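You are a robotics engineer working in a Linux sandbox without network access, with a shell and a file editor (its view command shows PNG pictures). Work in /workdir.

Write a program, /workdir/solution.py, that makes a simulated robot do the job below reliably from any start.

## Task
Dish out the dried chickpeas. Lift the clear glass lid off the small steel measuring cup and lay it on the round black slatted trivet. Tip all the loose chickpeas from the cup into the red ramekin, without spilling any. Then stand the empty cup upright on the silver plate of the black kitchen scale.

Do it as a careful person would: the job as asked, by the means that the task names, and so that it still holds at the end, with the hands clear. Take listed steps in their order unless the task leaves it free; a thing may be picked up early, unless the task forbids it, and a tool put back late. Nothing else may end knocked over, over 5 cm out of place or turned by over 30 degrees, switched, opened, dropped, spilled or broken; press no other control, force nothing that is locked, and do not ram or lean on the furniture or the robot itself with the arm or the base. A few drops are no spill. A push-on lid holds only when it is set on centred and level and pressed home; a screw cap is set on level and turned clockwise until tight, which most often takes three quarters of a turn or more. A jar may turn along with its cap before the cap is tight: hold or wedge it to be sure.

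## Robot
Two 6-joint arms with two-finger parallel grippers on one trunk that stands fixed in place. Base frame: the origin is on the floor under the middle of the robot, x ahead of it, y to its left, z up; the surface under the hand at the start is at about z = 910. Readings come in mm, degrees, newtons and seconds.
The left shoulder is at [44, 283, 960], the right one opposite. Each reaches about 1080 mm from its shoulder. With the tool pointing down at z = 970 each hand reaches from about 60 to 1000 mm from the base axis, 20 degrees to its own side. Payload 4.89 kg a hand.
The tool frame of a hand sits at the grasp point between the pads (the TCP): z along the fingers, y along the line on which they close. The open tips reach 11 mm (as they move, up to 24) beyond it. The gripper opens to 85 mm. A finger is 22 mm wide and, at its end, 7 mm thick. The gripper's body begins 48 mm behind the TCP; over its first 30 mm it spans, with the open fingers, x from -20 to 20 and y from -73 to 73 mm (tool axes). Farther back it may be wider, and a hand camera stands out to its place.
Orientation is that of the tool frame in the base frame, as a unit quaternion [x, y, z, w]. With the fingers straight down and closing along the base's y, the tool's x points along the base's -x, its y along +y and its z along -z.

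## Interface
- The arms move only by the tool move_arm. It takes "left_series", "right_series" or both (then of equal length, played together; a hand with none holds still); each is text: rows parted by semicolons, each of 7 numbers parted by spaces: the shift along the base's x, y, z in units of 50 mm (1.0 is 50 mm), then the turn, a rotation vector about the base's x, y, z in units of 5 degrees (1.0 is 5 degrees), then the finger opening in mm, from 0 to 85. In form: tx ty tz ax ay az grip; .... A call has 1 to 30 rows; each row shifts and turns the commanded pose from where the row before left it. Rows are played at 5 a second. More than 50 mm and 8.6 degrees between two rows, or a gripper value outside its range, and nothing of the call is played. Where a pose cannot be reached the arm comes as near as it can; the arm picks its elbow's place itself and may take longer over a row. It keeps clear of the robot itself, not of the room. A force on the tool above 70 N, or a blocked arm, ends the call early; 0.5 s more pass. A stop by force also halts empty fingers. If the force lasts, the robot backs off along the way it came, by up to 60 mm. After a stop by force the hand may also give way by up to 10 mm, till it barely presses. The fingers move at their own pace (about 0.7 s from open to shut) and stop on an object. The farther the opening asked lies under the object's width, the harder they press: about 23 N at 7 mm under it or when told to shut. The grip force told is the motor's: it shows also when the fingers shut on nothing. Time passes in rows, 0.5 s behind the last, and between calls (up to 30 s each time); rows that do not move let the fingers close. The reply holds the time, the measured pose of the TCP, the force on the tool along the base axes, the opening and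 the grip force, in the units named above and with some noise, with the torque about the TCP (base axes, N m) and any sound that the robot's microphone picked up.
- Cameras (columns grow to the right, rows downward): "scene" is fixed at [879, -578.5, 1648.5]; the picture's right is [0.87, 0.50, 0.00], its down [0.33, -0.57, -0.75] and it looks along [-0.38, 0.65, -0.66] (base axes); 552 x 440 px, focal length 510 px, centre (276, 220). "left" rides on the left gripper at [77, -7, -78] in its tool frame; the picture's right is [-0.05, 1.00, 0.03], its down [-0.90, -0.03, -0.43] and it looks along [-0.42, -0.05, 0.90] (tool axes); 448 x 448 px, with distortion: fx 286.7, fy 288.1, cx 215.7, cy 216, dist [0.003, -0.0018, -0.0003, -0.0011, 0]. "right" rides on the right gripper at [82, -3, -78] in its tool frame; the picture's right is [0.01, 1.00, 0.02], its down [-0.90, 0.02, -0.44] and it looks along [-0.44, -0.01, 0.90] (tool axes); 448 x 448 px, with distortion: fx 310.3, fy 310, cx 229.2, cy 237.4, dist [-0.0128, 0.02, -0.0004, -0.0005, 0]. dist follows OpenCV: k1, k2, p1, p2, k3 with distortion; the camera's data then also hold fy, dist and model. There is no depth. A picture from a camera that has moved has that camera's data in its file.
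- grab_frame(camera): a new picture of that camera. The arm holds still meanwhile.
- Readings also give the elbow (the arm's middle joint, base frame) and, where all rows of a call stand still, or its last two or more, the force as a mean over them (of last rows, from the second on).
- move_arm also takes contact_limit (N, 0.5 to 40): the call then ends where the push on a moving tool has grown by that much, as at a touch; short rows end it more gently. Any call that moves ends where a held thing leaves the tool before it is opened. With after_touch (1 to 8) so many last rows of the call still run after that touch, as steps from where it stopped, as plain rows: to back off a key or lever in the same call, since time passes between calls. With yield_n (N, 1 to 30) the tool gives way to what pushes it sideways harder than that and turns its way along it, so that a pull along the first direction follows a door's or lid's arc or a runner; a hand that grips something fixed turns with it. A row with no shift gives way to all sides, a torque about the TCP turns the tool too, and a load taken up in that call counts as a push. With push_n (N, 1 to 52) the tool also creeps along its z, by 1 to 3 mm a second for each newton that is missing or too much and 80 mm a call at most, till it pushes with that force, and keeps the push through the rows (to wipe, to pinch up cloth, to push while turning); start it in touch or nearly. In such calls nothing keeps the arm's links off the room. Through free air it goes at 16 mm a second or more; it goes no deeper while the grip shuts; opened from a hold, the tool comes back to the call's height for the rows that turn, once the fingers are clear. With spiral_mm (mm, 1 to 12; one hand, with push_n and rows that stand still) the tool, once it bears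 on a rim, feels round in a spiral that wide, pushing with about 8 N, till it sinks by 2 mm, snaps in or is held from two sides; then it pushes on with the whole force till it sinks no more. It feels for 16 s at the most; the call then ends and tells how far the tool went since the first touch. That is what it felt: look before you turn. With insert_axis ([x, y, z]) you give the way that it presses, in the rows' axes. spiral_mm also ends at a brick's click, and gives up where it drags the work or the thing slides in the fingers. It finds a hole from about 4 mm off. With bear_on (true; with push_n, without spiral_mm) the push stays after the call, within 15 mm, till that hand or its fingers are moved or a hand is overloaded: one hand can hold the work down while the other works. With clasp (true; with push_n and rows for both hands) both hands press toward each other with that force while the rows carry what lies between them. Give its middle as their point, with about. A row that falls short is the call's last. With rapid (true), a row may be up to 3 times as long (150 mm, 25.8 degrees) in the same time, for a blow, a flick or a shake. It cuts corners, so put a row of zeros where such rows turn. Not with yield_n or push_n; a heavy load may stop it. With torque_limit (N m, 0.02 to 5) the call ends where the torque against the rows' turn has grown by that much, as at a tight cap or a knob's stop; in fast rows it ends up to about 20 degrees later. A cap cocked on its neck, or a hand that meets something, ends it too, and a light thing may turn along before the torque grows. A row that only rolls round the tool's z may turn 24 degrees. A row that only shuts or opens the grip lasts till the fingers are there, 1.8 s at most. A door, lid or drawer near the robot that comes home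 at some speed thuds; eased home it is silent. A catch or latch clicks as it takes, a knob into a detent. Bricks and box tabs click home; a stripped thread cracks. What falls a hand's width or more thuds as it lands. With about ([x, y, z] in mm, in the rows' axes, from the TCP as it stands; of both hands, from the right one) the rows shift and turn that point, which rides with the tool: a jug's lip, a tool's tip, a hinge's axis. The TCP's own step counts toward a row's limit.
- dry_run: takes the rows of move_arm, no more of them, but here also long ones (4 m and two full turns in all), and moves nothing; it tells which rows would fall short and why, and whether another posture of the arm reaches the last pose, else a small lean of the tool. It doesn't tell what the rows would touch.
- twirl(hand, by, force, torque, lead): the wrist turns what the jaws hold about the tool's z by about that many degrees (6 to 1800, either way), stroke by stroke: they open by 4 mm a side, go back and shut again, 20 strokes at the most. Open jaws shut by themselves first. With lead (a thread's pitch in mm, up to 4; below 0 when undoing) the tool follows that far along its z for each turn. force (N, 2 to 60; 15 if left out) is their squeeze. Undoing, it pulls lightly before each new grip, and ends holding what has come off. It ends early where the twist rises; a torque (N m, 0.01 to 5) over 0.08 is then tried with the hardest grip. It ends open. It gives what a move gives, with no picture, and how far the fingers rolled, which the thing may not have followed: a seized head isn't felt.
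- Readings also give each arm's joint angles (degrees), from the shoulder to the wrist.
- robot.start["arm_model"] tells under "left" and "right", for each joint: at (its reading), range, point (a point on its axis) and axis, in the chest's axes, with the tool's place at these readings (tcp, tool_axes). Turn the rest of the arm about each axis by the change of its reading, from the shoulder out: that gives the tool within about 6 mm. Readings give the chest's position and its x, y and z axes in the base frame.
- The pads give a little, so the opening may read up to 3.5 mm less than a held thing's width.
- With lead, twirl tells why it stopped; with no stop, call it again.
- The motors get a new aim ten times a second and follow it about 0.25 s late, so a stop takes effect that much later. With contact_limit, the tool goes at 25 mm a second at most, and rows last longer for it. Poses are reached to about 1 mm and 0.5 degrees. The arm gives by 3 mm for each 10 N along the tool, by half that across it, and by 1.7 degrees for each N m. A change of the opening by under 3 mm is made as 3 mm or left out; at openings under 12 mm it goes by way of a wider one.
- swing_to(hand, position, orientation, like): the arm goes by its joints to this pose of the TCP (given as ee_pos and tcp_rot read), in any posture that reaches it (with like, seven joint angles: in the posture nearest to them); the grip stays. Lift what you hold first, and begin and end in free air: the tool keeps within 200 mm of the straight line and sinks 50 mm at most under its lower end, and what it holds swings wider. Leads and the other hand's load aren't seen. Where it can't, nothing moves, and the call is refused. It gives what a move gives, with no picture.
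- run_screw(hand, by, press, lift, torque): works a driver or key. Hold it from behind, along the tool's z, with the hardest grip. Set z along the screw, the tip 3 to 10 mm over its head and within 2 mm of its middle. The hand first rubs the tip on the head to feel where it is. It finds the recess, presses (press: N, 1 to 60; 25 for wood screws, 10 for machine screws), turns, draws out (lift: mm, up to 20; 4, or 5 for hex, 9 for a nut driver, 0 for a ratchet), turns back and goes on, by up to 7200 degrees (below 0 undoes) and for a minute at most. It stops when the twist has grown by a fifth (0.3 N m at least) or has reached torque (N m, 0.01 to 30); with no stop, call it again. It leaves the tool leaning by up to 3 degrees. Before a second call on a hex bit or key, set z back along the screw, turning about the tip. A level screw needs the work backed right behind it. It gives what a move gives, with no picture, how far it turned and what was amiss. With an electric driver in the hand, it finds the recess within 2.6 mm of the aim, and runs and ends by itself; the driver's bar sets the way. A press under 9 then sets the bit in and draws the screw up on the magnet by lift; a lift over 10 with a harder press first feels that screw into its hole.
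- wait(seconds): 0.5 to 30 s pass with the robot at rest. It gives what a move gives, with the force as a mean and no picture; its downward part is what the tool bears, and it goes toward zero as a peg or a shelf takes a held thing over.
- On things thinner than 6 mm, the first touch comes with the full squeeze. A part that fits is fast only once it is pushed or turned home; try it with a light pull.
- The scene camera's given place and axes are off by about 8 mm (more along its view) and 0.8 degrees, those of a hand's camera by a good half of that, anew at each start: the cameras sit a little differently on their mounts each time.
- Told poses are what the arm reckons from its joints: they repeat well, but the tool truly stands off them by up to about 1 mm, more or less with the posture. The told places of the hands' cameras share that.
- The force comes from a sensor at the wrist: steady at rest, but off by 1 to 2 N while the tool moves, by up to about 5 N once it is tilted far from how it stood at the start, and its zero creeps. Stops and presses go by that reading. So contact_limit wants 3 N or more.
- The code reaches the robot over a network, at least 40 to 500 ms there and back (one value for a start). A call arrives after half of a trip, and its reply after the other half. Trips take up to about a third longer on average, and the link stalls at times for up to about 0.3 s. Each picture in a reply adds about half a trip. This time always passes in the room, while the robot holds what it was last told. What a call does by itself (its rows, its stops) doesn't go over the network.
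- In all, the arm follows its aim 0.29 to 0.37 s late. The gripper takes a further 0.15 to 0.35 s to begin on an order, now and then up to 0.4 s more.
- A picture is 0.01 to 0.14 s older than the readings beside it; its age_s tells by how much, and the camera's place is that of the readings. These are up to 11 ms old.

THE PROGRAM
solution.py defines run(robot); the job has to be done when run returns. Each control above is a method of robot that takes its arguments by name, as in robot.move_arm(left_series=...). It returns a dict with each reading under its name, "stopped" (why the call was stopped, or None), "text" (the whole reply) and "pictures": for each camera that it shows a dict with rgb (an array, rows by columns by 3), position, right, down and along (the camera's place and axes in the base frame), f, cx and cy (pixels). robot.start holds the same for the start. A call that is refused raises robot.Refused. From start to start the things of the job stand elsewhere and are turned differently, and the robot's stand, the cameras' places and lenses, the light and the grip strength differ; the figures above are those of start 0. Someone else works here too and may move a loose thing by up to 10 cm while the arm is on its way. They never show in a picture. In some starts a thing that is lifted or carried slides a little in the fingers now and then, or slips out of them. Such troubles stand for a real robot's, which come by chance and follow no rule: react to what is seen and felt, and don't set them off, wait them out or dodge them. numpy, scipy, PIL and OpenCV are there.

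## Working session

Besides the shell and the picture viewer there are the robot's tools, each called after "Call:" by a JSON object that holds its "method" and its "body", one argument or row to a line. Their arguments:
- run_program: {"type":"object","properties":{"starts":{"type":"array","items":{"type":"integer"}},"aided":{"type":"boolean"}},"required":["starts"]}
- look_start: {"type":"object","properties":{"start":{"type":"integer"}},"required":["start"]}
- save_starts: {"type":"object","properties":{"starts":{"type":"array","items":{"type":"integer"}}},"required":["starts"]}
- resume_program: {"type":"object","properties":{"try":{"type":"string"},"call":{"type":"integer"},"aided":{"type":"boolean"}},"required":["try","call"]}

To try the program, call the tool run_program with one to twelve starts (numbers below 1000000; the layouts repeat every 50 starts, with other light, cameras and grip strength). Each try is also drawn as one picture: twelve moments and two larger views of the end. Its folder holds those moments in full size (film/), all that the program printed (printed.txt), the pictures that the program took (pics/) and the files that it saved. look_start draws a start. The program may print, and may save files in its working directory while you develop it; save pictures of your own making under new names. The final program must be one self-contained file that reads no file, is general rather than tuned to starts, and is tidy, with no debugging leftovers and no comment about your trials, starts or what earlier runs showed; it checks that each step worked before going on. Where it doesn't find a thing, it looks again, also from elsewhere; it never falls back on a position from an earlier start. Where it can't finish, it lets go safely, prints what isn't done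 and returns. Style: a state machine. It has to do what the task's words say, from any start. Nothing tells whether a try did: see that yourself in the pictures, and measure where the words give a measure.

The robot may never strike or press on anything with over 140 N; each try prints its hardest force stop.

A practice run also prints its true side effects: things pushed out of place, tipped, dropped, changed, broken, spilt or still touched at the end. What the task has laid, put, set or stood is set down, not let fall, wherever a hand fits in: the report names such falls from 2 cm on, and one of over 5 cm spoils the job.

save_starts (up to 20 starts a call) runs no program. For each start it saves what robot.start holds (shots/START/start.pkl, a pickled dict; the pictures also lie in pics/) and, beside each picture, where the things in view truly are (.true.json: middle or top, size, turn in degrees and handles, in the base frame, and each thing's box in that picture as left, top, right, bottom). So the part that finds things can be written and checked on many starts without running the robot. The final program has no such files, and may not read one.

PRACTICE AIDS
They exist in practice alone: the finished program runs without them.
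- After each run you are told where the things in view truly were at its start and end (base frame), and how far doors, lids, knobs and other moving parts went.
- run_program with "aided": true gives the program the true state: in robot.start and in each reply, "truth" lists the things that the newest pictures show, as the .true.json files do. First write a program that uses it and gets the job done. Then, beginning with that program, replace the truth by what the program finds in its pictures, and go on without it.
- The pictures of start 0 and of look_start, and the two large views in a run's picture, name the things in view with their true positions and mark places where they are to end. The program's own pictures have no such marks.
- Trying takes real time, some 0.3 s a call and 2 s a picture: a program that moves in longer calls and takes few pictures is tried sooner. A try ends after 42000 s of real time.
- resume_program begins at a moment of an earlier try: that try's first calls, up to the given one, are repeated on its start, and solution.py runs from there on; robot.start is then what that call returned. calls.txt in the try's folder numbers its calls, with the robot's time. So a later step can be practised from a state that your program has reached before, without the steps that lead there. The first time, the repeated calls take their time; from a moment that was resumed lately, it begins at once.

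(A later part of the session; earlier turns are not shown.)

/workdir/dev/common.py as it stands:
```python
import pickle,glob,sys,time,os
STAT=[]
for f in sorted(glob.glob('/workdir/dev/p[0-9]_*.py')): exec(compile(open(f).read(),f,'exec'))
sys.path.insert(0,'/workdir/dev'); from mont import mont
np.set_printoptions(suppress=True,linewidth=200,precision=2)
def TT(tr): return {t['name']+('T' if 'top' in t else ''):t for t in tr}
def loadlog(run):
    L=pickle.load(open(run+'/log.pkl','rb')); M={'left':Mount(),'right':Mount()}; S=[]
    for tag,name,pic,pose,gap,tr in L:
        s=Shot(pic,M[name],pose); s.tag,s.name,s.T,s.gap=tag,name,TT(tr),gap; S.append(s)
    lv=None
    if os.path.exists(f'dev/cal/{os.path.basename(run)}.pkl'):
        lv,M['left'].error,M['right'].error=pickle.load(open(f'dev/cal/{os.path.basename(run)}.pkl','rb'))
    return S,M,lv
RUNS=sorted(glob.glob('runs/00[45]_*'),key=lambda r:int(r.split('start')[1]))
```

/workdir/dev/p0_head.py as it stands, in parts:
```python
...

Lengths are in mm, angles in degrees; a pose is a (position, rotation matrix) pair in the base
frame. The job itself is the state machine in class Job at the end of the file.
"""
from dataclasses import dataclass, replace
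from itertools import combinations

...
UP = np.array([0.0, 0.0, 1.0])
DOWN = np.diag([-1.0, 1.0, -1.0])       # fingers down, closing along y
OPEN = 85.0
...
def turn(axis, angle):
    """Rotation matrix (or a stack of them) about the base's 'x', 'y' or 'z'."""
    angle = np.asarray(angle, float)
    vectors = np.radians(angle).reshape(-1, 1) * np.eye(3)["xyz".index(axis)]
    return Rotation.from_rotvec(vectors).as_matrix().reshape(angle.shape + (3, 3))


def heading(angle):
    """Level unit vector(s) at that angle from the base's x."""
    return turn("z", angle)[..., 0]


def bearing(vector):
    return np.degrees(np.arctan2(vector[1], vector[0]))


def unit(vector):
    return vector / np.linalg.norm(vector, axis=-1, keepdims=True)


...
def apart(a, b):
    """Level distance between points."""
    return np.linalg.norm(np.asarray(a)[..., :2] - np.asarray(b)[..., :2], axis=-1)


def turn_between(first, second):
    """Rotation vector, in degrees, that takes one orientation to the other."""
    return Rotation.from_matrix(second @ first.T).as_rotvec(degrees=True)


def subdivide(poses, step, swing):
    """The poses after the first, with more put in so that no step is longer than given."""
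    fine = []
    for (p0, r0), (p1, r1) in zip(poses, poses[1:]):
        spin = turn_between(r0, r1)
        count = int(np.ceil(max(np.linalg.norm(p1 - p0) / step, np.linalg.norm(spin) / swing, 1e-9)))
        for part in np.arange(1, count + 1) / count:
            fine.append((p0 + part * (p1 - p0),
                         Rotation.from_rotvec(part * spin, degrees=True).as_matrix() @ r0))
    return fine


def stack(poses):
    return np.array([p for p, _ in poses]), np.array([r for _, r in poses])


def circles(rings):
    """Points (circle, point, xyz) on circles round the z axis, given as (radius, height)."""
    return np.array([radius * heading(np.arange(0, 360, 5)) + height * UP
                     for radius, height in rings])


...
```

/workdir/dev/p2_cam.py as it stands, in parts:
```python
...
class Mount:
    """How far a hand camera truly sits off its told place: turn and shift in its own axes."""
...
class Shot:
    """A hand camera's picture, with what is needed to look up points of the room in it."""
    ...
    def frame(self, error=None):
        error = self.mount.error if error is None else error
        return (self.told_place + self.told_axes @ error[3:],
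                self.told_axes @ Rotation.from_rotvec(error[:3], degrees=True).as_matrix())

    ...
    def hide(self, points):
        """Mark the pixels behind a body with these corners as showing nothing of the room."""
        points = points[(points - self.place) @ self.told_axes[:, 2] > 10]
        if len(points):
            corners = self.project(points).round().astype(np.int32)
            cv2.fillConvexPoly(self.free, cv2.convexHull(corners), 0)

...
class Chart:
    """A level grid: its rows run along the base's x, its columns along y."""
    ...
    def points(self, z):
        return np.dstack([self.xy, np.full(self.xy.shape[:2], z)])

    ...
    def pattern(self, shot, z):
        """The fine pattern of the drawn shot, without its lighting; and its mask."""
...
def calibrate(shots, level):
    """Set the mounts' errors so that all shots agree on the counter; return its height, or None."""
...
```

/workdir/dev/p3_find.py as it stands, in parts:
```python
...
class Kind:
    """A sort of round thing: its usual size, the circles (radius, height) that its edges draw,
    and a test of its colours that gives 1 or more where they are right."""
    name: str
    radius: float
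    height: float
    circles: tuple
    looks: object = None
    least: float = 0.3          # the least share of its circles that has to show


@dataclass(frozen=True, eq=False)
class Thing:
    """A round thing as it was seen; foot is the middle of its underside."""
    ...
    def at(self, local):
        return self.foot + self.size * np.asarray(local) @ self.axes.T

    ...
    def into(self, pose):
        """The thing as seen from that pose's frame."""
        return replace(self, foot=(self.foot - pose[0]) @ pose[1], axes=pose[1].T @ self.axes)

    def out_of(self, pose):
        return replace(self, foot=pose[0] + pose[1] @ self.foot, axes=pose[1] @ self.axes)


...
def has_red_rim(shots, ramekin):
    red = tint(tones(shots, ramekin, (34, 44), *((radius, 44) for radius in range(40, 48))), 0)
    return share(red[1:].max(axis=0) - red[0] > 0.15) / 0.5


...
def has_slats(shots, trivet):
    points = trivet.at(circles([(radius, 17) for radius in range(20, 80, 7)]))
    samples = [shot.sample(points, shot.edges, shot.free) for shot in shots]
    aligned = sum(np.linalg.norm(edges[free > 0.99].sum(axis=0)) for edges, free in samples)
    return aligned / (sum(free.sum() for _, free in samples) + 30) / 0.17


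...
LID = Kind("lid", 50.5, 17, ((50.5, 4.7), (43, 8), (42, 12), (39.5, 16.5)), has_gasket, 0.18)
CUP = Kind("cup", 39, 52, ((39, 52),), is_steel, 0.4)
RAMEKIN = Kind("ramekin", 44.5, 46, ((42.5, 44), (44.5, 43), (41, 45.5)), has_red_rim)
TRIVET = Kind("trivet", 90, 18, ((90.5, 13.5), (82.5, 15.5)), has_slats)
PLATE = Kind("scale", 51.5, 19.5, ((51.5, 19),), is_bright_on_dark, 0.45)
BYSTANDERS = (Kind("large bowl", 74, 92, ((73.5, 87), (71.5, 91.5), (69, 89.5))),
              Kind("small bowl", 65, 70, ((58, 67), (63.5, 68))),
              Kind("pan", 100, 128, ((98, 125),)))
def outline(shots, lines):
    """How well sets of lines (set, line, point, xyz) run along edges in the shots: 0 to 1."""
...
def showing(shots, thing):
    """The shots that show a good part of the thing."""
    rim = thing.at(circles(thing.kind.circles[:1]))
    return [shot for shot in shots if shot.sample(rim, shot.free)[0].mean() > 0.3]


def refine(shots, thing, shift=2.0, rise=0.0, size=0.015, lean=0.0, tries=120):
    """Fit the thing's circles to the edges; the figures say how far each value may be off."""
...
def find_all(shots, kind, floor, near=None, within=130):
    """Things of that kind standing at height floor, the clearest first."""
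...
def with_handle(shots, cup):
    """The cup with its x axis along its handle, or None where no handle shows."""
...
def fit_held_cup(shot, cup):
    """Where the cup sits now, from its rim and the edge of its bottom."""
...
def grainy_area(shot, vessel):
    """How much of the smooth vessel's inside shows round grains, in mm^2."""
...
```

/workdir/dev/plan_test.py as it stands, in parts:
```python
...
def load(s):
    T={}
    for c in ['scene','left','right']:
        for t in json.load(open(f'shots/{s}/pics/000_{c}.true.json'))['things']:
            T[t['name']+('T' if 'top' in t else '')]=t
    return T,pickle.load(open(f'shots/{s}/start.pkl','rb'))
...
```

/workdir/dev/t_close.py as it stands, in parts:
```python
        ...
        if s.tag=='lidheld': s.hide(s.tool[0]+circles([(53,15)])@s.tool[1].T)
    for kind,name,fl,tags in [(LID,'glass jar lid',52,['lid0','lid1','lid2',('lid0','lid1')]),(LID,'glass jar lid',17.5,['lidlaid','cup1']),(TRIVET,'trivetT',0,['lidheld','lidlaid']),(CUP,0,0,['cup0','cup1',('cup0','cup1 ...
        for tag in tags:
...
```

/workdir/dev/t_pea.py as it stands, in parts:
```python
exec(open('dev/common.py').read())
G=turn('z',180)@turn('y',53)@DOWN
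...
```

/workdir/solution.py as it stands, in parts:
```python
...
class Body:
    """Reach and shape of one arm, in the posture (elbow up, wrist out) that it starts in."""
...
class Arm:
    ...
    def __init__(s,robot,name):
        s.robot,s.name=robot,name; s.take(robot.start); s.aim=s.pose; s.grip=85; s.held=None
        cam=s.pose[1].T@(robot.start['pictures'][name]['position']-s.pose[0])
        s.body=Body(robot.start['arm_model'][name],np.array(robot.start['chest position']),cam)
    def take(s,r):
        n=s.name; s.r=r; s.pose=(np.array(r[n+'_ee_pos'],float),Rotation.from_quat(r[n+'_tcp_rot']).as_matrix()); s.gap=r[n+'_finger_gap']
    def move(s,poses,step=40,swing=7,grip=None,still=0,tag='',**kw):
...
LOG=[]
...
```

```bash
cd /workdir; sed -i 's|+ 30) / 0.17|+ 30) / 0.13|; s|- red\[0\] > 0.15) / 0.5|- red[0] > 0.12) / 0.45|' dev/p3_find.py
cat > dev/p4_room.py <<'E'
# ---------------------------------------------------------------------------- the room

class Room:
    """What stands on the counter: the job's things, other round things, and unknown clutter."""

    CLUTTER = 80        # height taken for whatever hides the counter and is no known thing

    def __init__(self, shots, level, things):
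        self.level, self.things, self.others = level, things, []
        seen = [thing for kind in BYSTANDERS for thing in find_all(shots, kind, level)]
        for thing in sorted(seen, key=lambda thing: -thing.score):
            if all(apart(thing.foot, other.foot) > 0.75 * (thing.radius + other.radius)
                   for other in [*things.values(), *self.others]):
                self.others.append(thing)
        self.chart = Chart(2.0)
        unknown = ~bare_counter(shots, self.chart, level)
        for thing in things.values():
            unknown &= apart(self.chart.xy, thing.foot) > thing.radius + thing.kind.skirt + 20
        unknown = cv2.morphologyEx(unknown.astype(np.uint8), cv2.MORPH_OPEN,
                                   cv2.getStructuringElement(cv2.MORPH_ELLIPSE, (23, 23)))
        self.to_clutter = ndimage.distance_transform_edt(unknown == 0) * self.chart.cell - 10

    def distance(self, points):
        """From each point to the nearest surface."""
        cells = np.moveaxis((points[..., :2] - self.chart.low) / self.chart.cell, -1, 0)
        blocks = [(ndimage.map_coordinates(self.to_clutter, cells, order=0, mode="nearest"),
                   self.level + self.CLUTTER)]
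        blocks += [(apart(points, thing.foot) - thing.radius - thing.kind.skirt, thing.top[2])
                   for thing in [*self.things.values(), *self.others]]
        nearest = points[..., 2] - self.level
        for beside, top in blocks:
            nearest = np.minimum(nearest, np.hypot(beside.clip(0), (points[..., 2] - top).clip(0)))
        return nearest

    def without(self, *kinds):
        room = copy(self)
        room.things = {kind: thing for kind, thing in self.things.items() if kind not in kinds}
        return room


def bare_counter(shots, chart, level):
    """The cells of the chart where several shots show the same pattern at the counter's height."""
    def around(values):
        return cv2.GaussianBlur(values, (0, 0), 7 / chart.cell)

    patterns, seen = zip(*(chart.pattern(shot, level) for shot in shots))
    patterns = [np.clip(pattern, -0.05, 0.05) for pattern in patterns]
    strength = [np.sqrt(around(pattern ** 2) + 1e-6) for pattern in patterns]
    return sum((around(patterns[a] * patterns[b]) > 0.65 * strength[a] * strength[b])
               & seen[a] & seen[b] for a, b in combinations(range(len(shots)), 2)) >= 2


E
cat > dev/p5_arm.py <<'E'
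# ---------------------------------------------------------------------------- moving an arm

class Trouble(Exception):
    """Something did not go as it should."""


class Arm:
    """One arm with its gripper and camera. load is the held thing, in the tool frame."""

    def __init__(self, robot, name):
        self.robot, self.name, self.side = robot, name, 1 if name == "left" else -1
        self.grip, self.load, self.mount = OPEN, None, Mount()
        self.read(robot.start)
        picture = robot.start["pictures"][name]
        self.camera = (picture["position"] - self.pose[0]) @ self.pose[1]
        self.sight, self.picture_down = (picture[key] @ self.pose[1] for key in ("along", "down"))
        self.body = Body(robot.start["arm_model"][name], np.array(robot.start["chest position"]),
                         self.camera)

    def read(self, reply):
        self.pose = (np.array(reply[self.name + "_ee_pos"], float),
                     Rotation.from_quat(reply[self.name + "_tcp_rot"]).as_matrix())
        self.gap = reply[self.name + "_finger_gap"]

    @property
    def lost_load(self):
        return self.load is not None and self.gap < self.grip + 8

    def play(self, poses, **limits):
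        """One call of move_arm through these poses; returns why it was stopped, or None."""
        rows = [[*((p1 - p0) / 50), *(turn_between(r0, r1) / 5), self.grip]
                for (p0, r0), (p1, r1) in zip([self.pose] + poses, poses)]
        series = ";".join(" ".join(f"{value:.5f}" for value in row) for row in rows)
        reply = self.robot.move_arm(**{self.name + "_series": series}, **limits)
        self.read(reply)
        trace(self, reply, poses)  # DEBUG
        if self.lost_load:
            raise Trouble(f"the {self.load.kind.name} slipped out of the fingers")
        return reply["stopped"]

    def follow(self, poses, step=40, swing=7):
        """Go through the poses, by at most step mm and swing degrees a row."""
        while poses:
            fine = subdivide([self.pose] + poses, step, swing)
            part, poses = fine[:29], fine[29:]
            stopped = self.play(part + part[-1:])
            if (np.linalg.norm(part[-1][0] - self.pose[0]) > 6
                    or np.linalg.norm(turn_between(self.pose[1], part[-1][1])) > 3):
                raise Trouble(stopped or f"the {self.name} arm fell short")

    def shift(self, by, step=15):
        self.follow([(self.pose[0] + by, self.pose[1])], step)

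    def feel(self, pose, step=2.5, force=4):
        """Go slowly to the pose; returns whether a touch ended the move."""
        fine = subdivide([self.pose, pose], step, 2) + [pose]
        return any(self.play(fine[k:k + 30], contact_limit=force) for k in range(0, len(fine), 30))

    def close_on(self, thing, width):
        """Shut the fingers; returns whether they hold something of that width."""
        self.grip = width - 22
        self.play([self.pose] * 2)
        if abs(self.gap - width) < 6:
            self.load = thing.into(self.pose)
        return self.load is not None

    def let_go(self):
        """Open the fingers; returns the thing that they held, where it was then."""
        thing = self.load and self.load.out_of(self.pose)
        self.grip, self.load = OPEN, None
        self.play([self.pose] * 2)
        return thing

    def look(self):
        """Take a shot. A held cup is measured anew in it, as it may have slid."""
        shot = Shot(self.robot.grab_frame(camera=self.name)["pictures"][self.name],
                    self.mount, self.pose)
        if self.load:
            held = self.load.out_of(self.pose)
            if held.kind is CUP:
                held = fit_held_cup(shot, held)
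                self.load = held.into(self.pose)
            shot.hide(held.at(circles([(held.kind.radius + 3, held.kind.circles[0][1])])))
        keep(self, shot)  # DEBUG
        return shot

    def viewing(self, target, rotation, distance):
        """The pose from which the camera sees the target that far off, past any load."""
        ray = unit(self.sight - (0.27 if self.load else 0.05) * self.picture_down)
        return target - rotation @ (self.camera + distance * ray), rotation

    def holding(self, foot, axes):
        """The pose (or stacked poses) that give the load this foot and these axes."""
        rotation = axes @ self.load.axes.T
        return foot - rotation @ self.load.foot, rotation

    def clearance(self, poses, room, bulk=None):
        """Gap to the room for stacked poses; bulk is the balls of the load that count."""
        positions, rotations = poses
        if self.load:
            bulk = BULK[self.load.kind] if bulk is None else bulk
            bulk = np.column_stack([self.load.at(bulk[:, :3]), bulk[:, 3]])
        gap, roll = self.body.clearance(positions.reshape(-1, 3), rotations.reshape(-1, 3, 3),
                                        room, bulk)
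        gap[self.side * roll > 100] = -np.inf       # the wrist stays on its side of the roll's stop
        return gap.reshape(positions.shape[:-1])

    def travel(self, goal, room):
        """Go to the pose by the lowest straight way that is well clear of everything."""
        ways = [[(np.append(p[:2], max(p[2], room.level + height)), r) for p, r in (self.pose, goal)]
                for height in (0, 110, 125, 140, 160, 180, 210, 250)]
        gaps = np.array([self.clearance(stack(way[:1] + subdivide(way, 12, 5)), room).min()
                         for way in ways])
        best = np.argmax(np.minimum(gaps, 15))
        note('travel', best, gaps[best])  # DEBUG
        if gaps[best] < 0:
            raise Trouble(f"the {self.name} arm finds no free way")
        self.follow(ways[best] + [goal], *((20, 5) if self.load else (40, 7)))


def ball_ring(radius, height, size):
    return [(*point, size) for point in circles([(radius, height)])[0, ::6]]


HANDLE = np.array([(x, 0, 50, 11) for x in range(50, 120, 17)], float)
BULK = {LID: np.array(ball_ring(44, 7, 9) + ball_ring(20, 8, 8)),
        CUP: np.vstack([ball_ring(29, 11, 12) + ball_ring(28, 40, 13), HANDLE])}


E
cat > dev/p6_job.py <<'E'
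# ---------------------------------------------------------------------------- the job

COUNTER = 910.0         # about; the survey measures it
# Views of the survey for the left arm (the right one's are mirrored): x, y, yaw, slant.
SURVEY = ((800, 40, 0, 30), (810, 300, 0, 30), (560, 250, 0, 10), (520, 200, 90, 0),
          (700, 240, 90, 0), (700, -40, 125, -20), (480, 0, 125, -5))
# The tool in the frame of the held cup, whose x points to the lip that is poured over.
CUP_GRIP = turn("z", 180) @ turn("y", 53) @ DOWN

LAY = "laying the lid on the trivet"
POUR = "tipping the chickpeas into the ramekin"
STAND = "standing the cup on the scale"


def facing(yaw, slant):
    """The tool's orientation in which its camera looks that far off the vertical, toward yaw."""
    return turn("z", yaw) @ turn("y", 26 - slant) @ DOWN


def roomiest(gaps, cost, what):
    """Index of the choice with most room for its cost."""
    best = np.argmax(np.minimum(gaps, 25) - cost)
    note('choice', what, best, gaps[best], gaps.max())  # DEBUG
    if gaps[best] < -8:
        raise Trouble(f"there is no room to {what}")
    return best


def pouring(arm, ramekin, tilt, way, first, last):
    """The poses that tilt the cup toward way, with its lip low over the ramekin.

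    On the way down the cup rolls about its own axis, from first to last degrees off that way.
    """
    cup = arm.load
    roll = last + (first - last) * np.clip(1 - tilt / 80, 0, 1)
    tipped = turn("z", way) @ turn("y", tilt)
    angle = np.radians(np.maximum(tilt, 1))
    over = 7 + np.minimum(62 * np.cos(angle), 32 / np.tan(angle)).clip(0)
    lip = ramekin.top + over[..., None] * UP - 15 * heading(way)
    return arm.holding(lip - tipped @ (cup.size * np.array([CUP.radius, 0, CUP.height])),
                       tipped @ turn("z", -roll - bearing(cup.axes[2])))


class Job:
    """The state machine: each state is a method that returns the next state, or None to end."""

    TRIES = 6

    def __init__(self, robot):
        self.robot = robot
        self.left, self.right = Arm(robot, "left"), Arm(robot, "right")
        self.room = None
        self.to_do = {LAY, POUR, STAND}
        self.failures = Counter()

    def run(self):
        state = self.survey
        while state:
            note('STATE', state.__name__)  # DEBUG
            try:
                state = state()
            except (Trouble, self.robot.Refused) as trouble:
                print(f"{state.__name__}: {trouble}")
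                note('TROUBLE', trouble)  # DEBUG
                self.failures[state] += 1
                state = self.recover if self.failures[state] < self.TRIES else self.give_up

    # ---- states

    def decide(self):
        """Go on with the first step that is not done."""
        if self.room is None:
            return self.survey
        if LAY in self.to_do:
            return self.lay_lid if self.left.load else self.take_lid
        if self.to_do and not self.right.load:
            return self.take_cup
        if self.to_do:
            return self.pour if POUR in self.to_do else self.stand_cup
        return self.review

    def survey(self):
        """Look over the counter with both hands, set the cameras right and find everything."""
        again, shots = self.failures[self.survey], []
        for arm in (self.right, self.left):
            self.make_way(arm)
            for x, y, yaw, slant in SURVEY:
                target = np.array([x - 15 * again, arm.side * y, COUNTER])
                arm.follow([arm.viewing(target, facing(arm.side * (yaw - 12 * again), slant), 440)])
                shots.append(arm.look())
        level = calibrate(shots, COUNTER)
        if level is None:
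            raise Trouble("the pictures don't agree on the counter")
        things = {}
        for kind, floor in ((PLATE, 0), (TRIVET, 0), (RAMEKIN, 0), (LID, CUP.height)):
            found = [thing for thing in find_all(shots, kind, level + floor)
                     if all(apart(thing.foot, other.foot) > 70 for other in things.values())]
            if not found:
                raise Trouble(f"the {kind.name} is not found")
            things[kind] = found[0]
            judge(found[0])  # DEBUG
        things[CUP] = Thing(CUP, things[LID].foot - CUP.height * UP, np.eye(3))
        self.room = Room(shots, level, things)
        return self.decide

    def take_lid(self):
        """The lid lies plug up: the fingers go down beside the plug till they touch its flange."""
        arm = self.left
        self.make_way(arm)
        lid, shots = self.locate(arm, LID, [facing(-80, 26), facing(90, 26)], 175)
        if self.rests_on(lid, TRIVET, 25):
            return self.check_lid
        lid = refine(shots, lid, shift=0.7, rise=1, size=0.005, lean=2)
        judge(lid)  # DEBUG
        axes = lid.axes if lid.lean > 5 else np.eye(3)
        yaws = np.arange(-60, 121, 10)
        rotations = axes @ turn("z", yaws) @ DOWN
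        gaps = arm.clearance((np.tile(lid.top + 6 * UP, (len(yaws), 1)), rotations),
                             self.room.without(LID))
        rotation = rotations[roomiest(gaps, 0.02 * abs(yaws), "take the lid")]
        above = lid.top + 32 * axes[:, 2], rotation
        arm.travel(above, self.room)
        self.confirm(arm, lid, 2.5)
        touched = arm.feel((lid.top - 7 * axes[:, 2], rotation))
        note('lid touch', touched, arm.pose[0] - lid.top)  # DEBUG
        if not touched or arm.pose[0][2] > lid.top[2] + 6:
            arm.follow([above], 10)
            raise Trouble("the fingers didn't come down on the lid's flange")
        arm.shift(3 * axes[:, 2])
        self.pick_up(arm, lid, 79.5, above)
        arm.shift(25 * UP, 8)
        return self.decide

    def lay_lid(self):
        arm = self.left
        hand = arm.holding(np.zeros(3), turn("z", bearing(-arm.load.axes[0]) * -1))[1]
        trivet, _ = self.locate(arm, TRIVET, [hand], 200)
        rest = trivet.top - hand @ arm.load.foot, hand
        arm.travel((rest[0] + 45 * UP, hand), self.room)
        self.confirm(arm, trivet, 8)
        arm.shift(-27 * UP)
        self.set_down(arm, rest)
        arm.shift(45 * UP)
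        return self.check_lid

    def check_lid(self):
        """The lid has to lie flat and wholly on the trivet."""
        self.make_way(self.left)
        self.locate(self.left, TRIVET, [facing(0, 26)], 230)
        lid, _ = self.locate(self.left, LID, [facing(0, 26), facing(90, 26)], 190)
        if not self.rests_on(lid, TRIVET, 35):
            self.to_do.add(LAY)
            raise Trouble("the lid doesn't lie on the trivet")
        self.to_do.discard(LAY)
        return self.decide if self.to_do else self.finish

    def take_cup(self):
        """Take the cup under its rim, from the handle's side, with the camera looking into it."""
        arm = self.right
        self.make_way(arm)
        cup, shots = self.locate(arm, CUP, [facing(-70, 10), facing(-120, -15)], 220)
        cup = with_handle(shots, cup)
        if cup is None:
            raise Trouble("the cup's handle is not found")
        judge(cup)  # DEBUG
        middle = cup.top - 6 * UP
        off_handle = np.arange(140, 221, 4)
        rotations = cup.axes @ turn("z", off_handle) @ CUP_GRIP
        gaps = np.min([arm.clearance((middle - back * rotations[:, :, 2], rotations),
                                     self.room.without(CUP)) for back in (0, 25, 50)], axis=0)
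        rotation = rotations[roomiest(gaps, 0.15 * abs(off_handle - 148), "take the cup")]
        before = middle - 45 * rotation[:, 2], rotation
        arm.travel(before, self.room)
        self.confirm(arm, cup, 3)
        if arm.feel((middle, rotation), step=5, force=5) and np.linalg.norm(arm.pose[0] - middle) > 4:
            arm.follow([before], 10)
            raise Trouble("the fingers met something on their way round the cup")
        self.pick_up(arm, cup, 78, before)
        arm.shift(64 * UP, 10)
        return self.decide

    def pour(self):
        """Tilt the cup over the ramekin till it is empty."""
        arm = self.right
        ramekin, _ = self.locate(arm, RAMEKIN, [self.carrying(70)], 250)
        ways, firsts, lasts = (grid.reshape(-1, 1) for grid in np.meshgrid(
            np.arange(70, 251, 10), np.arange(0, 121, 20), np.arange(-30, 31, 10)))
        tilts = np.array([0, 15, 30, 45, 60, 70, 80, 90, 100, 110, 118])
        gaps = arm.clearance(pouring(arm, ramekin, tilts, ways, firsts, lasts), self.room, HANDLE)
        cost = 0.1 * abs(lasts) + 0.03 * abs(firsts - lasts) + 0.01 * ways
        best = roomiest(gaps.min(axis=1), cost.ravel(), "pour")
        plan = ways[best], firsts[best], lasts[best]
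        note('plan', plan)  # DEBUG

        def tilting(*tilts):
            return list(zip(*pouring(arm, ramekin, np.array(tilts), *plan)))

        arm.travel(tilting(0)[0], self.room)
        arm.follow(tilting(*range(5, 61, 5)), 15, 6)
        try:
            ramekin = self.confirm(arm, ramekin, 6)
        except Trouble:
            arm.follow(tilting(*range(60, -1, -5)), 15, 6)
            raise
        arm.follow(tilting(*range(60, 85, 2)), 5, 3)
        arm.look()
        arm.follow(tilting(*range(84, 92, 2), *range(92, 116)), 5, 3)
        for _ in range(3):
            self.robot.wait(seconds=1)
            left_over = grainy_area(arm.look(), arm.load.out_of(arm.pose))
            note('left over', left_over)  # DEBUG
            if left_over < 150:
                break
            arm.follow(tilting(*[119, 115] * 5, 119), 5, 5)
        arm.follow(tilting(*range(115, 44, -5)), 15, 6)
        arrived = grainy_area(arm.look(), ramekin)
        note('arrived', arrived)  # DEBUG
        if left_over < 1200 and arrived > 2000:
            self.to_do.discard(POUR)
        arm.follow(tilting(*range(45, -1, -5)), 15, 6)
        if POUR in self.to_do:
            raise Trouble("the chickpeas are not all in the ramekin")
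        return self.decide

    def stand_cup(self):
        arm = self.right
        plate, _ = self.locate(arm, PLATE, [self.carrying(50)], 290)
        ways = np.arange(20, 141, 5)
        positions, rotations = arm.holding(plate.top, self.carrying(ways) @ arm.load.axes)
        nearby = positions + 30 * UP - 85 * heading(ways)
        gaps = np.minimum(arm.clearance((positions, rotations), self.room, HANDLE),
                          arm.clearance((nearby + 70 * UP, rotations), self.room))
        best = roomiest(gaps, 0.05 * abs(ways - 50), "stand the cup on the scale")
        arm.travel(self.raised_clear(arm, (nearby[best], rotations[best])), self.room)
        self.confirm(arm, plate, 6)
        rest = arm.holding(plate.top, self.carrying(ways[best]) @ arm.load.axes)
        arm.travel((rest[0] + 18 * UP, rest[1]), self.room)
        self.set_down(arm, rest)
        arm.shift(30 * UP - 30 * rest[1][:, 2], 10)
        return self.check_cup

    def check_cup(self):
        """The cup has to stand wholly on the plate."""
        cup, _ = self.locate(self.right, CUP, [self.right.pose[1]], 190)
        if not self.rests_on(cup, PLATE, 15):
            raise Trouble("the cup doesn't stand on the scale's plate")
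        self.to_do.discard(STAND)
        return self.decide

    def review(self):
        return self.check_lid

    def recover(self):
        """After trouble: a hand that has lost its load opens and rises."""
        for arm in (self.left, self.right):
            if arm.lost_load:
                self.robot.wait(seconds=1)
                thing = arm.let_go()
                self.room.things[thing.kind] = Thing(
                    thing.kind, np.append(thing.foot[:2], self.room.level), np.eye(3))
                arm.shift(40 * UP)
        return self.decide

    def give_up(self):
        """Set down whatever is held on the nearest free part of the counter."""
        for arm in (self.left, self.right):
            if arm.load:
                with suppress(Trouble, self.robot.Refused):
                    held = arm.load.out_of(arm.pose)
                    offsets = circles((radius, 0) for radius in range(0, 300, 20)).reshape(-1, 3)
                    feet = np.append(held.foot[:2], self.room.level + 14) + offsets
                    positions, rotation = arm.holding(feet, turn("z", bearing(held.axes[:, 0])))
                    gaps = arm.clearance((positions, np.tile(rotation, (len(feet), 1, 1))), self.room)
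                    best = roomiest(gaps, 0.01 * apart(feet, held.foot), "set the load down")
                    arm.travel((positions[best], rotation), self.room)
                with suppress(Trouble, self.robot.Refused):
                    arm.feel((np.append(arm.pose[0][:2], self.room.level), arm.pose[1]))
                with suppress(Trouble, self.robot.Refused):
                    arm.let_go()
                    arm.shift(30 * UP - 30 * arm.pose[1][:, 2], 10)
        return self.finish

    def finish(self):
        for arm in (self.left, self.right):
            with suppress(Trouble, self.robot.Refused):
                self.make_way(arm)
        undone = [step for step in (LAY, POUR, STAND) if step in self.to_do]
        print("Not done: " + "; ".join(undone) + "." if undone else "The job is done.")

    # ---- what the states share

    def make_way(self, arm):
        """Park the other arm, high up at its own side."""
        other = self.left if arm is self.right else self.right
        position, rotation = other.pose
        park = np.array([350, other.side * 460, COUNTER + 330])
        if np.linalg.norm(position - park) > 20:
            lifted = np.append(position[:2], max(position[2], COUNTER + 190))
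            other.follow([(lifted, rotation), (park, DOWN)])

    def carrying(self, way):
        """The right hand's orientation that holds the cup level, with the fingers toward way."""
        axes = self.right.load.axes
        return turn("z", way - bearing(axes[2])) @ axes.T

    def raised_clear(self, arm, pose):
        """The pose, raised as far as it takes to be clear of the room."""
        poses = [(pose[0] + rise * UP, pose[1]) for rise in range(0, 120, 10)]
        return poses[np.argmax(np.minimum(arm.clearance(stack(poses), self.room), 15))]

    def spot(self, shots, kind, within=130):
        """Find a thing near where it was last seen and note its place; None if it isn't there."""
        floors = {LID: (0, TRIVET.height, CUP.height), CUP: (0, PLATE.height)}.get(kind, (0,))
        found = [thing for floor in floors for thing in find_all(
            shots, kind, self.room.level + floor, self.room.things[kind].foot, within)]
        if not found:
            note('not spotted', kind.name)  # DEBUG
            return None
        self.room.things[kind] = max(found, key=lambda thing: thing.score)
        judge(self.room.things[kind], found, shots)  # DEBUG
        return self.room.things[kind]

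    def locate(self, arm, kind, rotations, distance):
        """Measure a thing from close by; where it is missed, look from farther off and aside."""
        misses = 0
        for attempt in range(7):
            expected, shots = self.room.things[kind], []
            for rotation in rotations:
                view = arm.viewing(expected.top, turn("z", 12 * attempt) @ rotation,
                                   distance + 50 * min(misses, 3))
                arm.travel(self.raised_clear(arm, view), self.room)
                shots.append(arm.look())
            thing = self.spot(shots, kind, 130 + 30 * misses)
            if thing and apart(thing.foot, expected.foot) < 25:
                return thing, shots
            misses = 0 if thing else misses + 1
        raise Trouble(f"the {kind.name} is not found")

    def confirm(self, arm, thing, tolerance):
        """A last look from where the hand is: the thing must not have been moved."""
        now = self.spot([arm.look()], thing.kind, 15)
        if now is None or apart(now.foot, thing.foot) > tolerance:
            raise Trouble(f"the {thing.kind.name} is no longer where it was")
        return now

    def rests_on(self, thing, kind, tolerance):
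        support = self.room.things[kind].top
        return apart(thing.foot, support) < tolerance and abs(thing.foot[2] - support[2]) < 5

    def pick_up(self, arm, thing, width, retreat):
        if not arm.close_on(thing, thing.size * width):
            arm.let_go()
            arm.follow([retreat], 10)
            raise Trouble(f"the fingers didn't get hold of the {thing.kind.name}")
        del self.room.things[thing.kind]

    def set_down(self, arm, rest):
        """Lower the load till it touches, which it has to do near that pose, and let go."""
        start = arm.pose
        touched = arm.feel((rest[0] - 9 * UP, rest[1]), step=2)
        note('set', touched, arm.pose[0] - rest[0])  # DEBUG
        if not touched or arm.pose[0][2] > rest[0][2] + 12:
            arm.follow([start], 10)
            raise Trouble(f"the {arm.load.kind.name} didn't touch down where it should")
        thing = arm.let_go()
        self.room.things[thing.kind] = thing


def run(robot):
    return debug_run(robot)  # DEBUG
    Job(robot).run()
E
cat > dev/debug.py <<'E'


import pickle, time
STAT=[]; LOG=[]; TRUTH={}; LAST={}
np.set_printoptions(suppress=True,linewidth=200,precision=1)
NAMES={'lid':'glass jar lid','cup':'measuring cup','ramekin':'ramekin','trivet':'trivetT','scale':'scale plateT'}
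def note(*a):
    with open('trace.txt','a') as f: print(*[('%.2f'%x if isinstance(x,(float,np.floating)) else x) for x in a],file=f)
def soak(r):
    TRUTH.update({t['name']+('T' if 'top' in t else ''):t for t in r.get('truth') or []})
def trace(arm,r,poses):
    ex=''
    for k,t in TRUTH.items():
        if 'lump' in k or 'button' in k: continue
        c=np.array(t.get('centre',t.get('top')))
        if arm.load and NAMES[arm.load.kind.name]==k: ex+=f" inhand {arm.pose[1].T@(c-arm.pose[0])} tilt {t.get('tilt')}"
        elif k in LAST and np.linalg.norm(c-LAST[k])>1.5: ex+=f' MOVED {k} {c-LAST[k]} yaw {t.get("yaw")} tilt {t.get("tilt")}'
        LAST[k]=c
    n=arm.name
    note(' ',n[0],r['clock'],len(poses),arm.pose[0].round(),'err',np.linalg.norm(arm.pose[0]-poses[-1][0]),'gap',arm.gap,'F',r[n+'_force'],ex,(r['stopped'] or '')[:70],[(k,r[k]) for k in r if not k.startswith(('left','right','chest','stopped')) and k not in ('text','clock','truth','pictures')] or '')
def keep(arm,shot):
    LOG.append((sys._getframe(2).f_code.co_name,arm.name,LAST['pic'],arm.pose,arm.load and (arm.load.kind.name,arm.load.foot,arm.load.axes),list(TRUTH.values())))
    note('  shot',len(LOG)-1,*(('held',CUP_GRIP@arm.load.top,(CUP_GRIP@arm.load.axes)[:2,2]*57.3,arm.load.score) if arm.load and arm.load.kind is CUP else ()))
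def judge(t,found=(),shots=None):
    T=TRUTH.get(NAMES[t.kind.name]); e=''
    if T:
        c=np.array(T.get('centre',T.get('top')))
        if t.kind is CUP: c=c-42.5*heading(T['yaw'])
        e='ERR %s'%((t.top if 'top' in T else (t.top+t.foot)/2)-c)
    note('  seen',t.kind.name,t.foot,'size',t.size,'lean',t.lean,'yaw',bearing(t.axes[:,0]),'score',t.score,*(('looks',t.kind.looks(showing(shots,t),t),'second',max([0.]+[f.score for f in found if f is not t])) if shots else ()),e)
import sys
class Spy:
    def __init__(s,r): s.r=r; s.start=r.start; s.Refused=r.Refused; soak(r.start)
    def __getattr__(s,n):
        def f(**k):
            r=getattr(s.r,n)(**k); soak(r)
            if n=='grab_frame': LAST['pic']=r['pictures'][k['camera']]
            return r
        return f
def debug_run(robot):
    job=Job(Spy(robot))
    try: job.run()
    finally:
        pickle.dump(LOG,open('log.pkl','wb'))
        pickle.dump((job.room and job.room.level,job.left.mount.error,job.right.mount.error),open('cal.pkl','wb'))
        if job.room: note('others',[(t.kind.name,t.foot.round(),round(float(t.score),2)) for t in job.room.others]); cv2.imwrite('clutter.png',((job.room.to_clutter<0)*255).astype(np.uint8)[::-1,::-1])
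E
cat > dev/build.py <<'E'
import glob,sys
src=''.join(open(f).read().rstrip('\n')+'\n\n\n' for f in sorted(glob.glob('/workdir/dev/p[0-9]_*.py'))).rstrip('\n')+'\n'
if 'final' in sys.argv: src=''.join(l for l in src.splitlines(True) if not l.rstrip().endswith('# DEBUG'))
else:
    src+=open('/workdir/dev/debug.py').read()
    for a in sys.argv[1:]: src+=open(a).read()
compile(src,'solution.py','exec'); open('/workdir/solution.py','w').write(src); print(len(src.splitlines()),'lines')
E
python - <<'E'
s=open('/workdir/dev/p0_head.py').read()
s=s.replace('from dataclasses','from collections import Counter\nfrom contextlib import suppress\nfrom copy import copy\nfrom dataclasses')
s=s.replace("int(np.ceil(max(np.linalg.norm(p1 - p0) / step, np.linalg.norm(spin) / swing, 1e-9)))","1 + int(0.999 * max(np.linalg.norm(p1 - p0) / step, np.linalg.norm(spin) / swing))")
open('/workdir/dev/p0_head.py','w').write(s)
E
python dev/build.py
```

```text
1120 lines
```

Call:
{"method": "run_program", "body": {
  "starts": [0,13],
  "aided": true
}}

```text
start 0: the program crashed; ended at 49 s after 30 calls; force stops 0; side effects: none; picture: runs/006_start0/film.png
truly, at the start (base frame, mm): glass jar lid middle [420.0, 16.0, 971.0], turned -86.0 degrees; trivet top [414.0, 167.0, 928.0], turned -171.0 degrees; measuring cup middle [423.0, -26.0, 936.0], turned -86.0 degrees; ramekin middle [676.0, 144.0, 933.0], turned 147.0 degrees; scale plate top [848.0, -45.0, 930.0], turned -87.0 degrees; coconut oil bowl middle [451.0, -222.0, 944.0], turned -86.0 degrees; ribbed glass bowl middle [554.0, -79.0, 955.0], turned -42.0 degrees; coconut oil lump middle [440.0, -210.0, 923.0]; coconut oil lump middle [437.0, -243.0, 921.0]; trivet middle [414.0, 167.0, 919.0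], turned -171.0 degrees; coconut oil lump middle [475.0, -231.0, 923.0]; coconut oil lump middle [465.0, -247.0, 922.0]; lavender bottle cap middle [466.0, -346.0, 971.0], turned -124.0 degrees; hot plate dial middle [621.0, 361.0, 978.0], turned to 0.0 degrees (shut 0.0, open 165.0); lavender oil bottle middle [466.0, -346.0, 942.0], turned -124.0 degrees; shea butter bowl middle [594.0, -278.0, 944.0], turned -76.0 degrees
truly, at the end (base frame, mm): glass jar lid middle [420.0, 16.0, 971.0], turned -86.0 degrees; trivet top [414.0, 167.0, 928.0], turned -171.0 degrees; measuring cup middle [423.0, -26.0, 936.0], turned -86.0 degrees; ramekin middle [676.0, 144.0, 933.0], turned 147.0 degrees; scale plate top [848.0, -45.0, 930.0], turned -87.0 degrees; lavender bottle cap middle [466.0, -346.0, 971.0], turned -124.0 degrees; tea tree bottle cap middle [500.0, -391.0, 971.0], turned -70.0 degrees; trivet middle [414.0, 167.0, 919.0], turned -171.0 degrees; lavender oil bottle middle [466.0, -346.0, 942.0], turned -124.0 degrees; tea tree oil bottle middle [500.0, -391.0, 942.0], turned -70.0 degrees; ribbed glass bowl middle [554.0, -79.0, 955.0], turned -42.0 degrees; teaspoon middle [398.0, -632.0, 917.0], turned 80.0 degrees; spoon middle [475.0, -611.0, 919.0], turned 73.0 degrees; coconut oil bowl middle [451.0, -222.0, 944.0], turned -86.0 degrees; coconut oil lump middle [437.0, -243.0, 921.0]; coconut oil lump middle [465.0, -247.0, 922.0]
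truly, parts that move: hot plate dial turns from 0 (shut) to 165 (open) degrees: 0 at the start, 0 to 0 on the way, 0 at the end; scale power button slides from 0 (shut) to 2 (open) mm: -0 at the start, -0 to -0 on the way, -0 at the end; scale tare button slides from 0 (shut) to 2 (open) mm: -0 at the start, -0 to -0 on the way, -0 at the end
Traceback (most recent call last):
  File "solution.py", line 1073, in run
    return debug_run(robot)  # DEBUG
  File "solution.py", line 1116, in debug_run
    try: job.run()
         ~~~~~~~^^
  File "solution.py", line 764, in run
    state = state()
  File "solution.py", line 806, in survey
    self.room = Room(shots, level, things)
                ~~~~^^^^^^^^^^^^^^^^^^^^^^
  File "solution.py", line 540, in __init__
    unknown &= apart(self.chart.xy, thing.foot) > thing.radius + thing.kind.skirt + 20
                                                                 ^^^^^^^^^^^^^^^^
AttributeError: 'Kind' object has no attribute 'skirt'

start 13: the program crashed; ended at 42 s after 30 calls; force stops 0; side effects: none; picture: runs/006_start13/film.png
truly, at the start (base frame, mm): glass jar lid middle [429.0, 34.0, 964.0], turned -86.0 degrees; trivet top [429.0, 203.0, 921.0], turned -3.0 degrees; measuring cup middle [432.0, -9.0, 929.0], turned -86.0 degrees; ramekin middle [643.0, 70.0, 926.0], turned -37.0 degrees; scale plate top [874.0, -56.0, 923.0], turned -95.0 degrees; coconut oil bowl middle [462.0, -205.0, 938.0], turned -86.0 degrees; ribbed glass bowl middle [561.0, -47.0, 948.0], turned -48.0 degrees; coconut oil lump middle [451.0, -193.0, 916.0]; trivet middle [429.0, 203.0, 912.0], turned -3.0 degrees; coconut oil lump middle [448.0, -225.0, 914.0]; coconut oil lump middle [485.0, -213.0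, 916.0]; lavender bottle cap middle [462.0, -320.0, 964.0], turned -17.0 degrees; coconut oil lump middle [476.0, -229.0, 915.0]; lavender oil bottle middle [462.0, -320.0, 935.0], turned -17.0 degrees; shea butter bowl middle [605.0, -259.0, 938.0], turned -76.0 degrees
truly, at the end (base frame, mm): glass jar lid middle [429.0, 34.0, 964.0], turned -86.0 degrees; trivet top [429.0, 203.0, 921.0], turned -3.0 degrees; measuring cup middle [432.0, -9.0, 929.0], turned -86.0 degrees; ramekin middle [643.0, 70.0, 926.0], turned -37.0 degrees; scale plate top [874.0, -56.0, 923.0], turned -95.0 degrees; lavender bottle cap middle [462.0, -320.0, 964.0], turned -17.0 degrees; ribbed glass bowl middle [561.0, -47.0, 948.0], turned -48.0 degrees; tea tree bottle cap middle [552.0, -374.0, 964.0], turned -67.0 degrees; trivet middle [429.0, 203.0, 912.0], turned -3.0 degrees; lavender oil bottle middle [462.0, -320.0, 935.0], turned -17.0 degrees; teaspoon middle [414.0, -610.0, 911.0], turned 79.0 degrees; tea tree oil bottle middle [552.0, -374.0, 935.0], turned -67.0 degrees; spoon middle [496.0, -606.0, 912.0], turned 67.0 degrees; coconut oil bowl middle [462.0, -205.0, 938.0], turned -86.0 degrees; coconut oil lump middle [451.0, -193.0, 916.0]; timer dial middle [589.0, -636.0, 951.0], turned to 0.0 degrees (shut 0.0, open 355.0)
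truly, parts that move: hot plate dial turns from 0 (shut) to 165 (open) degrees: 0 at the start, 0 to 0 on the way, 0 at the end; scale tare button slides from 0 (shut) to 2 (open) mm: -0 at the start, -0 to -0 on the way, -0 at the end; scale power button slides from 0 (shut) to 2 (open) mm: -0 at the start, -0 to -0 on the way, -0 at the end; timer dial turns from 0 (shut) to 355 (open) degrees: 0 at the start, 0 to 0 on the way, 0 at the end
Traceback (most recent call last):
  File "solution.py", line 1073, in run
    return debug_run(robot)  # DEBUG
  File "solution.py", line 1116, in debug_run
    try: job.run()
         ~~~~~~~^^
  File "solution.py", line 764, in run
    state = state()
  File "solution.py", line 806, in survey
    self.room = Room(shots, level, things)
                ~~~~^^^^^^^^^^^^^^^^^^^^^^
  File "solution.py", line 540, in __init__
    unknown &= apart(self.chart.xy, thing.foot) > thing.radius + thing.kind.skirt + 20
                                                                 ^^^^^^^^^^^^^^^^
AttributeError: 'Kind' object has no attribute 'skirt'
```

```bash
cd /workdir; python - <<'E'
s=open('dev/p3_find.py').read()
s=s.replace('''that has to show
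''','''that has to show
    skirt: float = 0.0          # how far the rest of it reaches beyond the radius
''').replace("is_bright_on_dark, 0.45)","is_bright_on_dark, 0.45, 62)")
open('dev/p3_find.py','w').write(s)
s=open('dev/p6_job.py').read()
s=s.replace('''hand = arm.holding(np.zeros(3), turn("z", bearing(-arm.load.axes[0]) * -1))[1]''','''hand = turn("z", -bearing(-arm.load.axes[0])) @ arm.load.axes.T''')
s=s.replace('''        axes = lid.axes if lid.lean > 5 else np.eye(3)
''','''        axes = lid.axes if lid.lean > 5 else np.eye(3)
        lid = replace(lid, axes=axes)
''')
open('dev/p6_job.py','w').write(s)
E
cat >> dev/common.py <<'E'
def note(*a): pass
def load2(run):
    L=pickle.load(open(run+'/log.pkl','rb')); M={'left':Mount(),'right':Mount()}; S=[]
    lv,M['left'].error,M['right'].error=pickle.load(open(run+'/cal.pkl','rb'))
    for tag,name,pic,pose,load,tr in L:
        s=Shot(pic,M[name],pose); s.tag,s.name,s.T,s.load,s.pic=tag,name,TT(tr),None,pic; S.append(s)
        if load:
            s.load=h=Thing({'lid':LID,'cup':CUP}[load[0]],load[1],load[2]).out_of(pose); s.free0=s.free.copy()
            s.hide(h.at(circles([(h.kind.radius + 3, h.kind.circles[0][1])])))
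    return S,M,lv
E
cat > dev/pan.py <<'E'
exec(open('dev/common.py').read())
for run in ('runs/006_start0','runs/006_start13'):
    S,M,lv=load2(run); print(open(run+'/trace.txt').read()[-420:]); print({k:v for k,v in S[-1].T['shallow saucepan'].items() if k!='box'})
    F=find_all(S,replace(BYSTANDERS[2],least=.15),lv); print([(f.foot,f.size,f.score) for f in F]); f=F[0]
    R=[(r,h) for r in np.arange(92,106,.5) for h in np.arange(115,135,.5)]
    sc=outline(showing(S,f),f.foot+circles(R)[:,None]); print([(R[k],sc[k]) for k in np.argsort(-sc)[:3]])
E
python dev/pan.py; python dev/build.py
```

```text
gap 85.30 F [-1.6, -1.7, 2.2]   
  shot 13
  seen scale [847.  -46.  911.2] size 1.00 lean 0.00 yaw 0.00 score 0.83 ERR [-1.  -1.   0.8]
  seen trivet [414.4 166.6 911.2] size 1.00 lean 0.00 yaw 0.00 score 0.50 ERR [ 0.4 -0.4  1.3]
  seen ramekin [675.7 144.4 911.2] size 1.00 lean 0.00 yaw 0.00 score 0.58 ERR [-0.3  0.4  1.2]
  seen lid [420.2  15.7 963.2] size 1.01 lean 0.00 yaw 0.00 score 0.48 ERR [ 0.2 -0.3  0.8]

{'name': 'shallow saucepan', 'centre': [701.0, 474.0, 1027.0], 'size': [348.0, 196.0, 90.0], 'yaw': 134.0, 'tilt': 0, 'foot_top_z': [982.0, 1073.0], 'handles': [[622.0, 557.0, 1054.0]]}
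1122 linesTraceback (most recent call last):
  File "/workdir/dev/pan.py", line 4, in <module>
    F=find_all(S,replace(BYSTANDERS[2],least=.15),lv); print([(f.foot,f.size,f.score) for f in F]); f=F[0]
  File "/workdir/dev/p3_find.py", line 159, in find_all
    fit = np.mean([circle_map(shots, chart, radius, floor + height)
                                                    ~~~~~~^~~~~~~~
TypeError: unsupported operand type(s) for +: 'NoneType' and 'int'
```

Call:
{"method": "run_program", "body": {
  "starts": [13],
  "aided": true
}}

```text
start 13: the program ran to its end; ended at 58 s after 31 calls; force stops 0; side effects: none; picture: runs/007_start13/film.png
truly, at the start (base frame, mm): glass jar lid middle [429.0, 34.0, 964.0], turned -86.0 degrees; trivet top [429.0, 203.0, 921.0], turned -3.0 degrees; measuring cup middle [432.0, -9.0, 929.0], turned -86.0 degrees; ramekin middle [643.0, 70.0, 926.0], turned -37.0 degrees; scale plate top [874.0, -56.0, 923.0], turned -95.0 degrees; coconut oil bowl middle [462.0, -205.0, 938.0], turned -86.0 degrees; ribbed glass bowl middle [561.0, -47.0, 948.0], turned -48.0 degrees; coconut oil lump middle [451.0, -193.0, 916.0]; trivet middle [429.0, 203.0, 912.0], turned -3.0 degrees; coconut oil lump middle [448.0, -225.0, 914.0]; coconut oil lump middle [485.0, -213.0, 916.0]; lavender bottle cap middle [462.0, -320.0, 964.0], turned -17.0 degrees; coconut oil lump middle [476.0, -229.0, 915.0]; lavender oil bottle middle [462.0, -320.0, 935.0], turned -17.0 degrees; shea butter bowl middle [605.0, -259.0, 938.0], turned -76.0 degrees
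truly, at the end (base frame, mm): glass jar lid middle [429.0, 34.0, 964.0], turned -86.0 degrees; trivet top [429.0, 203.0, 921.0], turned -3.0 degrees; measuring cup middle [432.0, -9.0, 929.0], turned -86.0 degrees; ramekin middle [643.0, 70.0, 926.0], turned -37.0 degrees; scale plate top [874.0, -56.0, 923.0], turned -95.0 degrees; lavender bottle cap middle [462.0, -320.0, 964.0], turned -17.0 degrees; pot holder middle [412.0, 498.0, 909.0], turned -97.0 degrees; tea tree bottle cap middle [552.0, -374.0, 964.0], turned -67.0 degrees; lavender oil bottle middle [462.0, -320.0, 935.0], turned -17.0 degrees; teaspoon middle [414.0, -610.0, 911.0], turned 79.0 degrees; tea tree oil bottle middle [552.0, -374.0, 935.0], turned -67.0 degrees; spoon middle [496.0, -606.0, 912.0], turned 67.0 degrees; hot plate dial middle [627.0, 379.0, 971.0], turned to 0.0 degrees (shut 0.0, open 165.0); coconut oil bowl middle [462.0, -205.0, 938.0], turned -86.0 degrees; coconut oil lump middle [448.0, -225.0, 914.0]; timer dial middle [589.0, -636.0, 951.0], turned to 0.0 degrees (shut 0.0, open 355.0)
truly, parts that move: hot plate dial turns from 0 (shut) to 165 (open) degrees: 0 at the start, 0 to 0 on the way, 0 at the end; scale tare button slides from 0 (shut) to 2 (open) mm: -0 at the start, -0 to -0 on the way, -0 at the end; scale power button slides from 0 (shut) to 2 (open) mm: -0 at the start, -0 to -0 on the way, -0 at the end; timer dial turns from 0 (shut) to 355 (open) degrees: 0 at the start, 0 to 0 on the way, 0 at the end
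take_lid: the left arm finds no free way
take_lid: the left arm finds no free way
take_lid: the left arm finds no free way
take_lid: the left arm finds no free way
take_lid: the left arm finds no free way
take_lid: the left arm finds no free way
Not done: laying the lid on the trivet; tipping the chickpeas into the ramekin; standing the cup on the scale.
```

```bash
cd /workdir; python - <<'E'
s=open('dev/p5_arm.py').read()
a=s.index('    def travel(self'); b=s.index("        gaps = np.array([self.clearance(stack(way")
s=s[:a]+'''    def travel(self, goal, room):
        """Go to the pose by the lowest straight way that is well clear of everything.

        A wide turn is made the long way round where the wrist's stop bars the short one.
        """
        (start, rotation), end = self.pose, goal[0]
        spins = [turn_between(rotation, goal[1])]
        if np.linalg.norm(spins[0]) > 90:
            spins.append(spins[0] - 360 * unit(spins[0]))
        ways = []
        for spin, height in product(spins, (0, 110, 125, 140, 160, 180, 210, 250)):
            first, last = (np.append(p[:2], max(p[2], room.level + height)) for p in (start, end))
            ways.append([(first + part * (last - first), turn_by(part * spin) @ rotation)
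                         for part in np.linspace(0, 1, 2 + int(np.linalg.norm(spin) / 120))])
'''+s[b:]
open('dev/p5_arm.py','w').write(s)
s=open('dev/p0_head.py').read()
s=s.replace('import combinations','import combinations, product')
s=s.replace('''def turn_between(''','''def turn_by(vector):
    return Rotation.from_rotvec(vector, degrees=True).as_matrix()


def turn_between(''').replace('''            fine.append((p0 + part * (p1 - p0),
                         Rotation.from_rotvec(part * spin, degrees=True).as_matrix() @ r0))''','''            fine.append((p0 + part * (p1 - p0), turn_by(part * spin) @ r0))''')
open('dev/p0_head.py','w').write(s)
s=open('dev/p2_cam.py').read()
s=s.replace('''        return (self.told_place + self.told_axes @ error[3:],
                self.told_axes @ Rotation.from_rotvec(error[:3], degrees=True).as_matrix())''','''        return self.told_place + self.told_axes @ error[3:], self.told_axes @ turn_by(error[:3])''')
open('dev/p2_cam.py','w').write(s)
s=open('dev/p6_job.py').read()
s=s.replace("[facing(-80, 26), facing(90, 26)]","[facing(80, 26), facing(-90, 26)]")
s=s.replace('''turn("z", 12 * attempt) @ rotation''','''turn("z", 15 * (attempt % 3)) @ rotation''')
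open('dev/p6_job.py','w').write(s)
E
sed -i "s|('runs/006_start0','runs/006_start13')|['runs/007_start13']|; s|print(open(run+'/trace.txt').read()\[-420:\]); ||" dev/pan.py; python dev/pan.py; python dev/build.py
```

```text
{'name': 'shallow saucepan', 'centre': [706.0, 494.0, 1021.0], 'size': [348.0, 196.0, 90.0], 'yaw': 134.0, 'tilt': 0, 'foot_top_z': [975.0, 1066.0], 'handles': [[626.0, 576.0, 1047.0]]}
[(array([762.05, 440.68, 903.29]), np.float64(1.0114683671871538), np.float32(0.5536979)), (array([439.8 , 450.88, 903.29]), np.float64(1.0226294708719854), np.float32(0.2325541)), (array([416.78, 454.45, 903.29]), np.float64(0.9650018280659114), np.float32(0.22601017))]
[((np.float64(97.0), np.float64(128.5)), np.float32(0.5605345)), ((np.float64(97.0), np.float64(129.0)), np.float32(0.557191)), ((np.float64(99.0), np.float64(126.5)), np.float32(0.5538472))]
1134 lines
```

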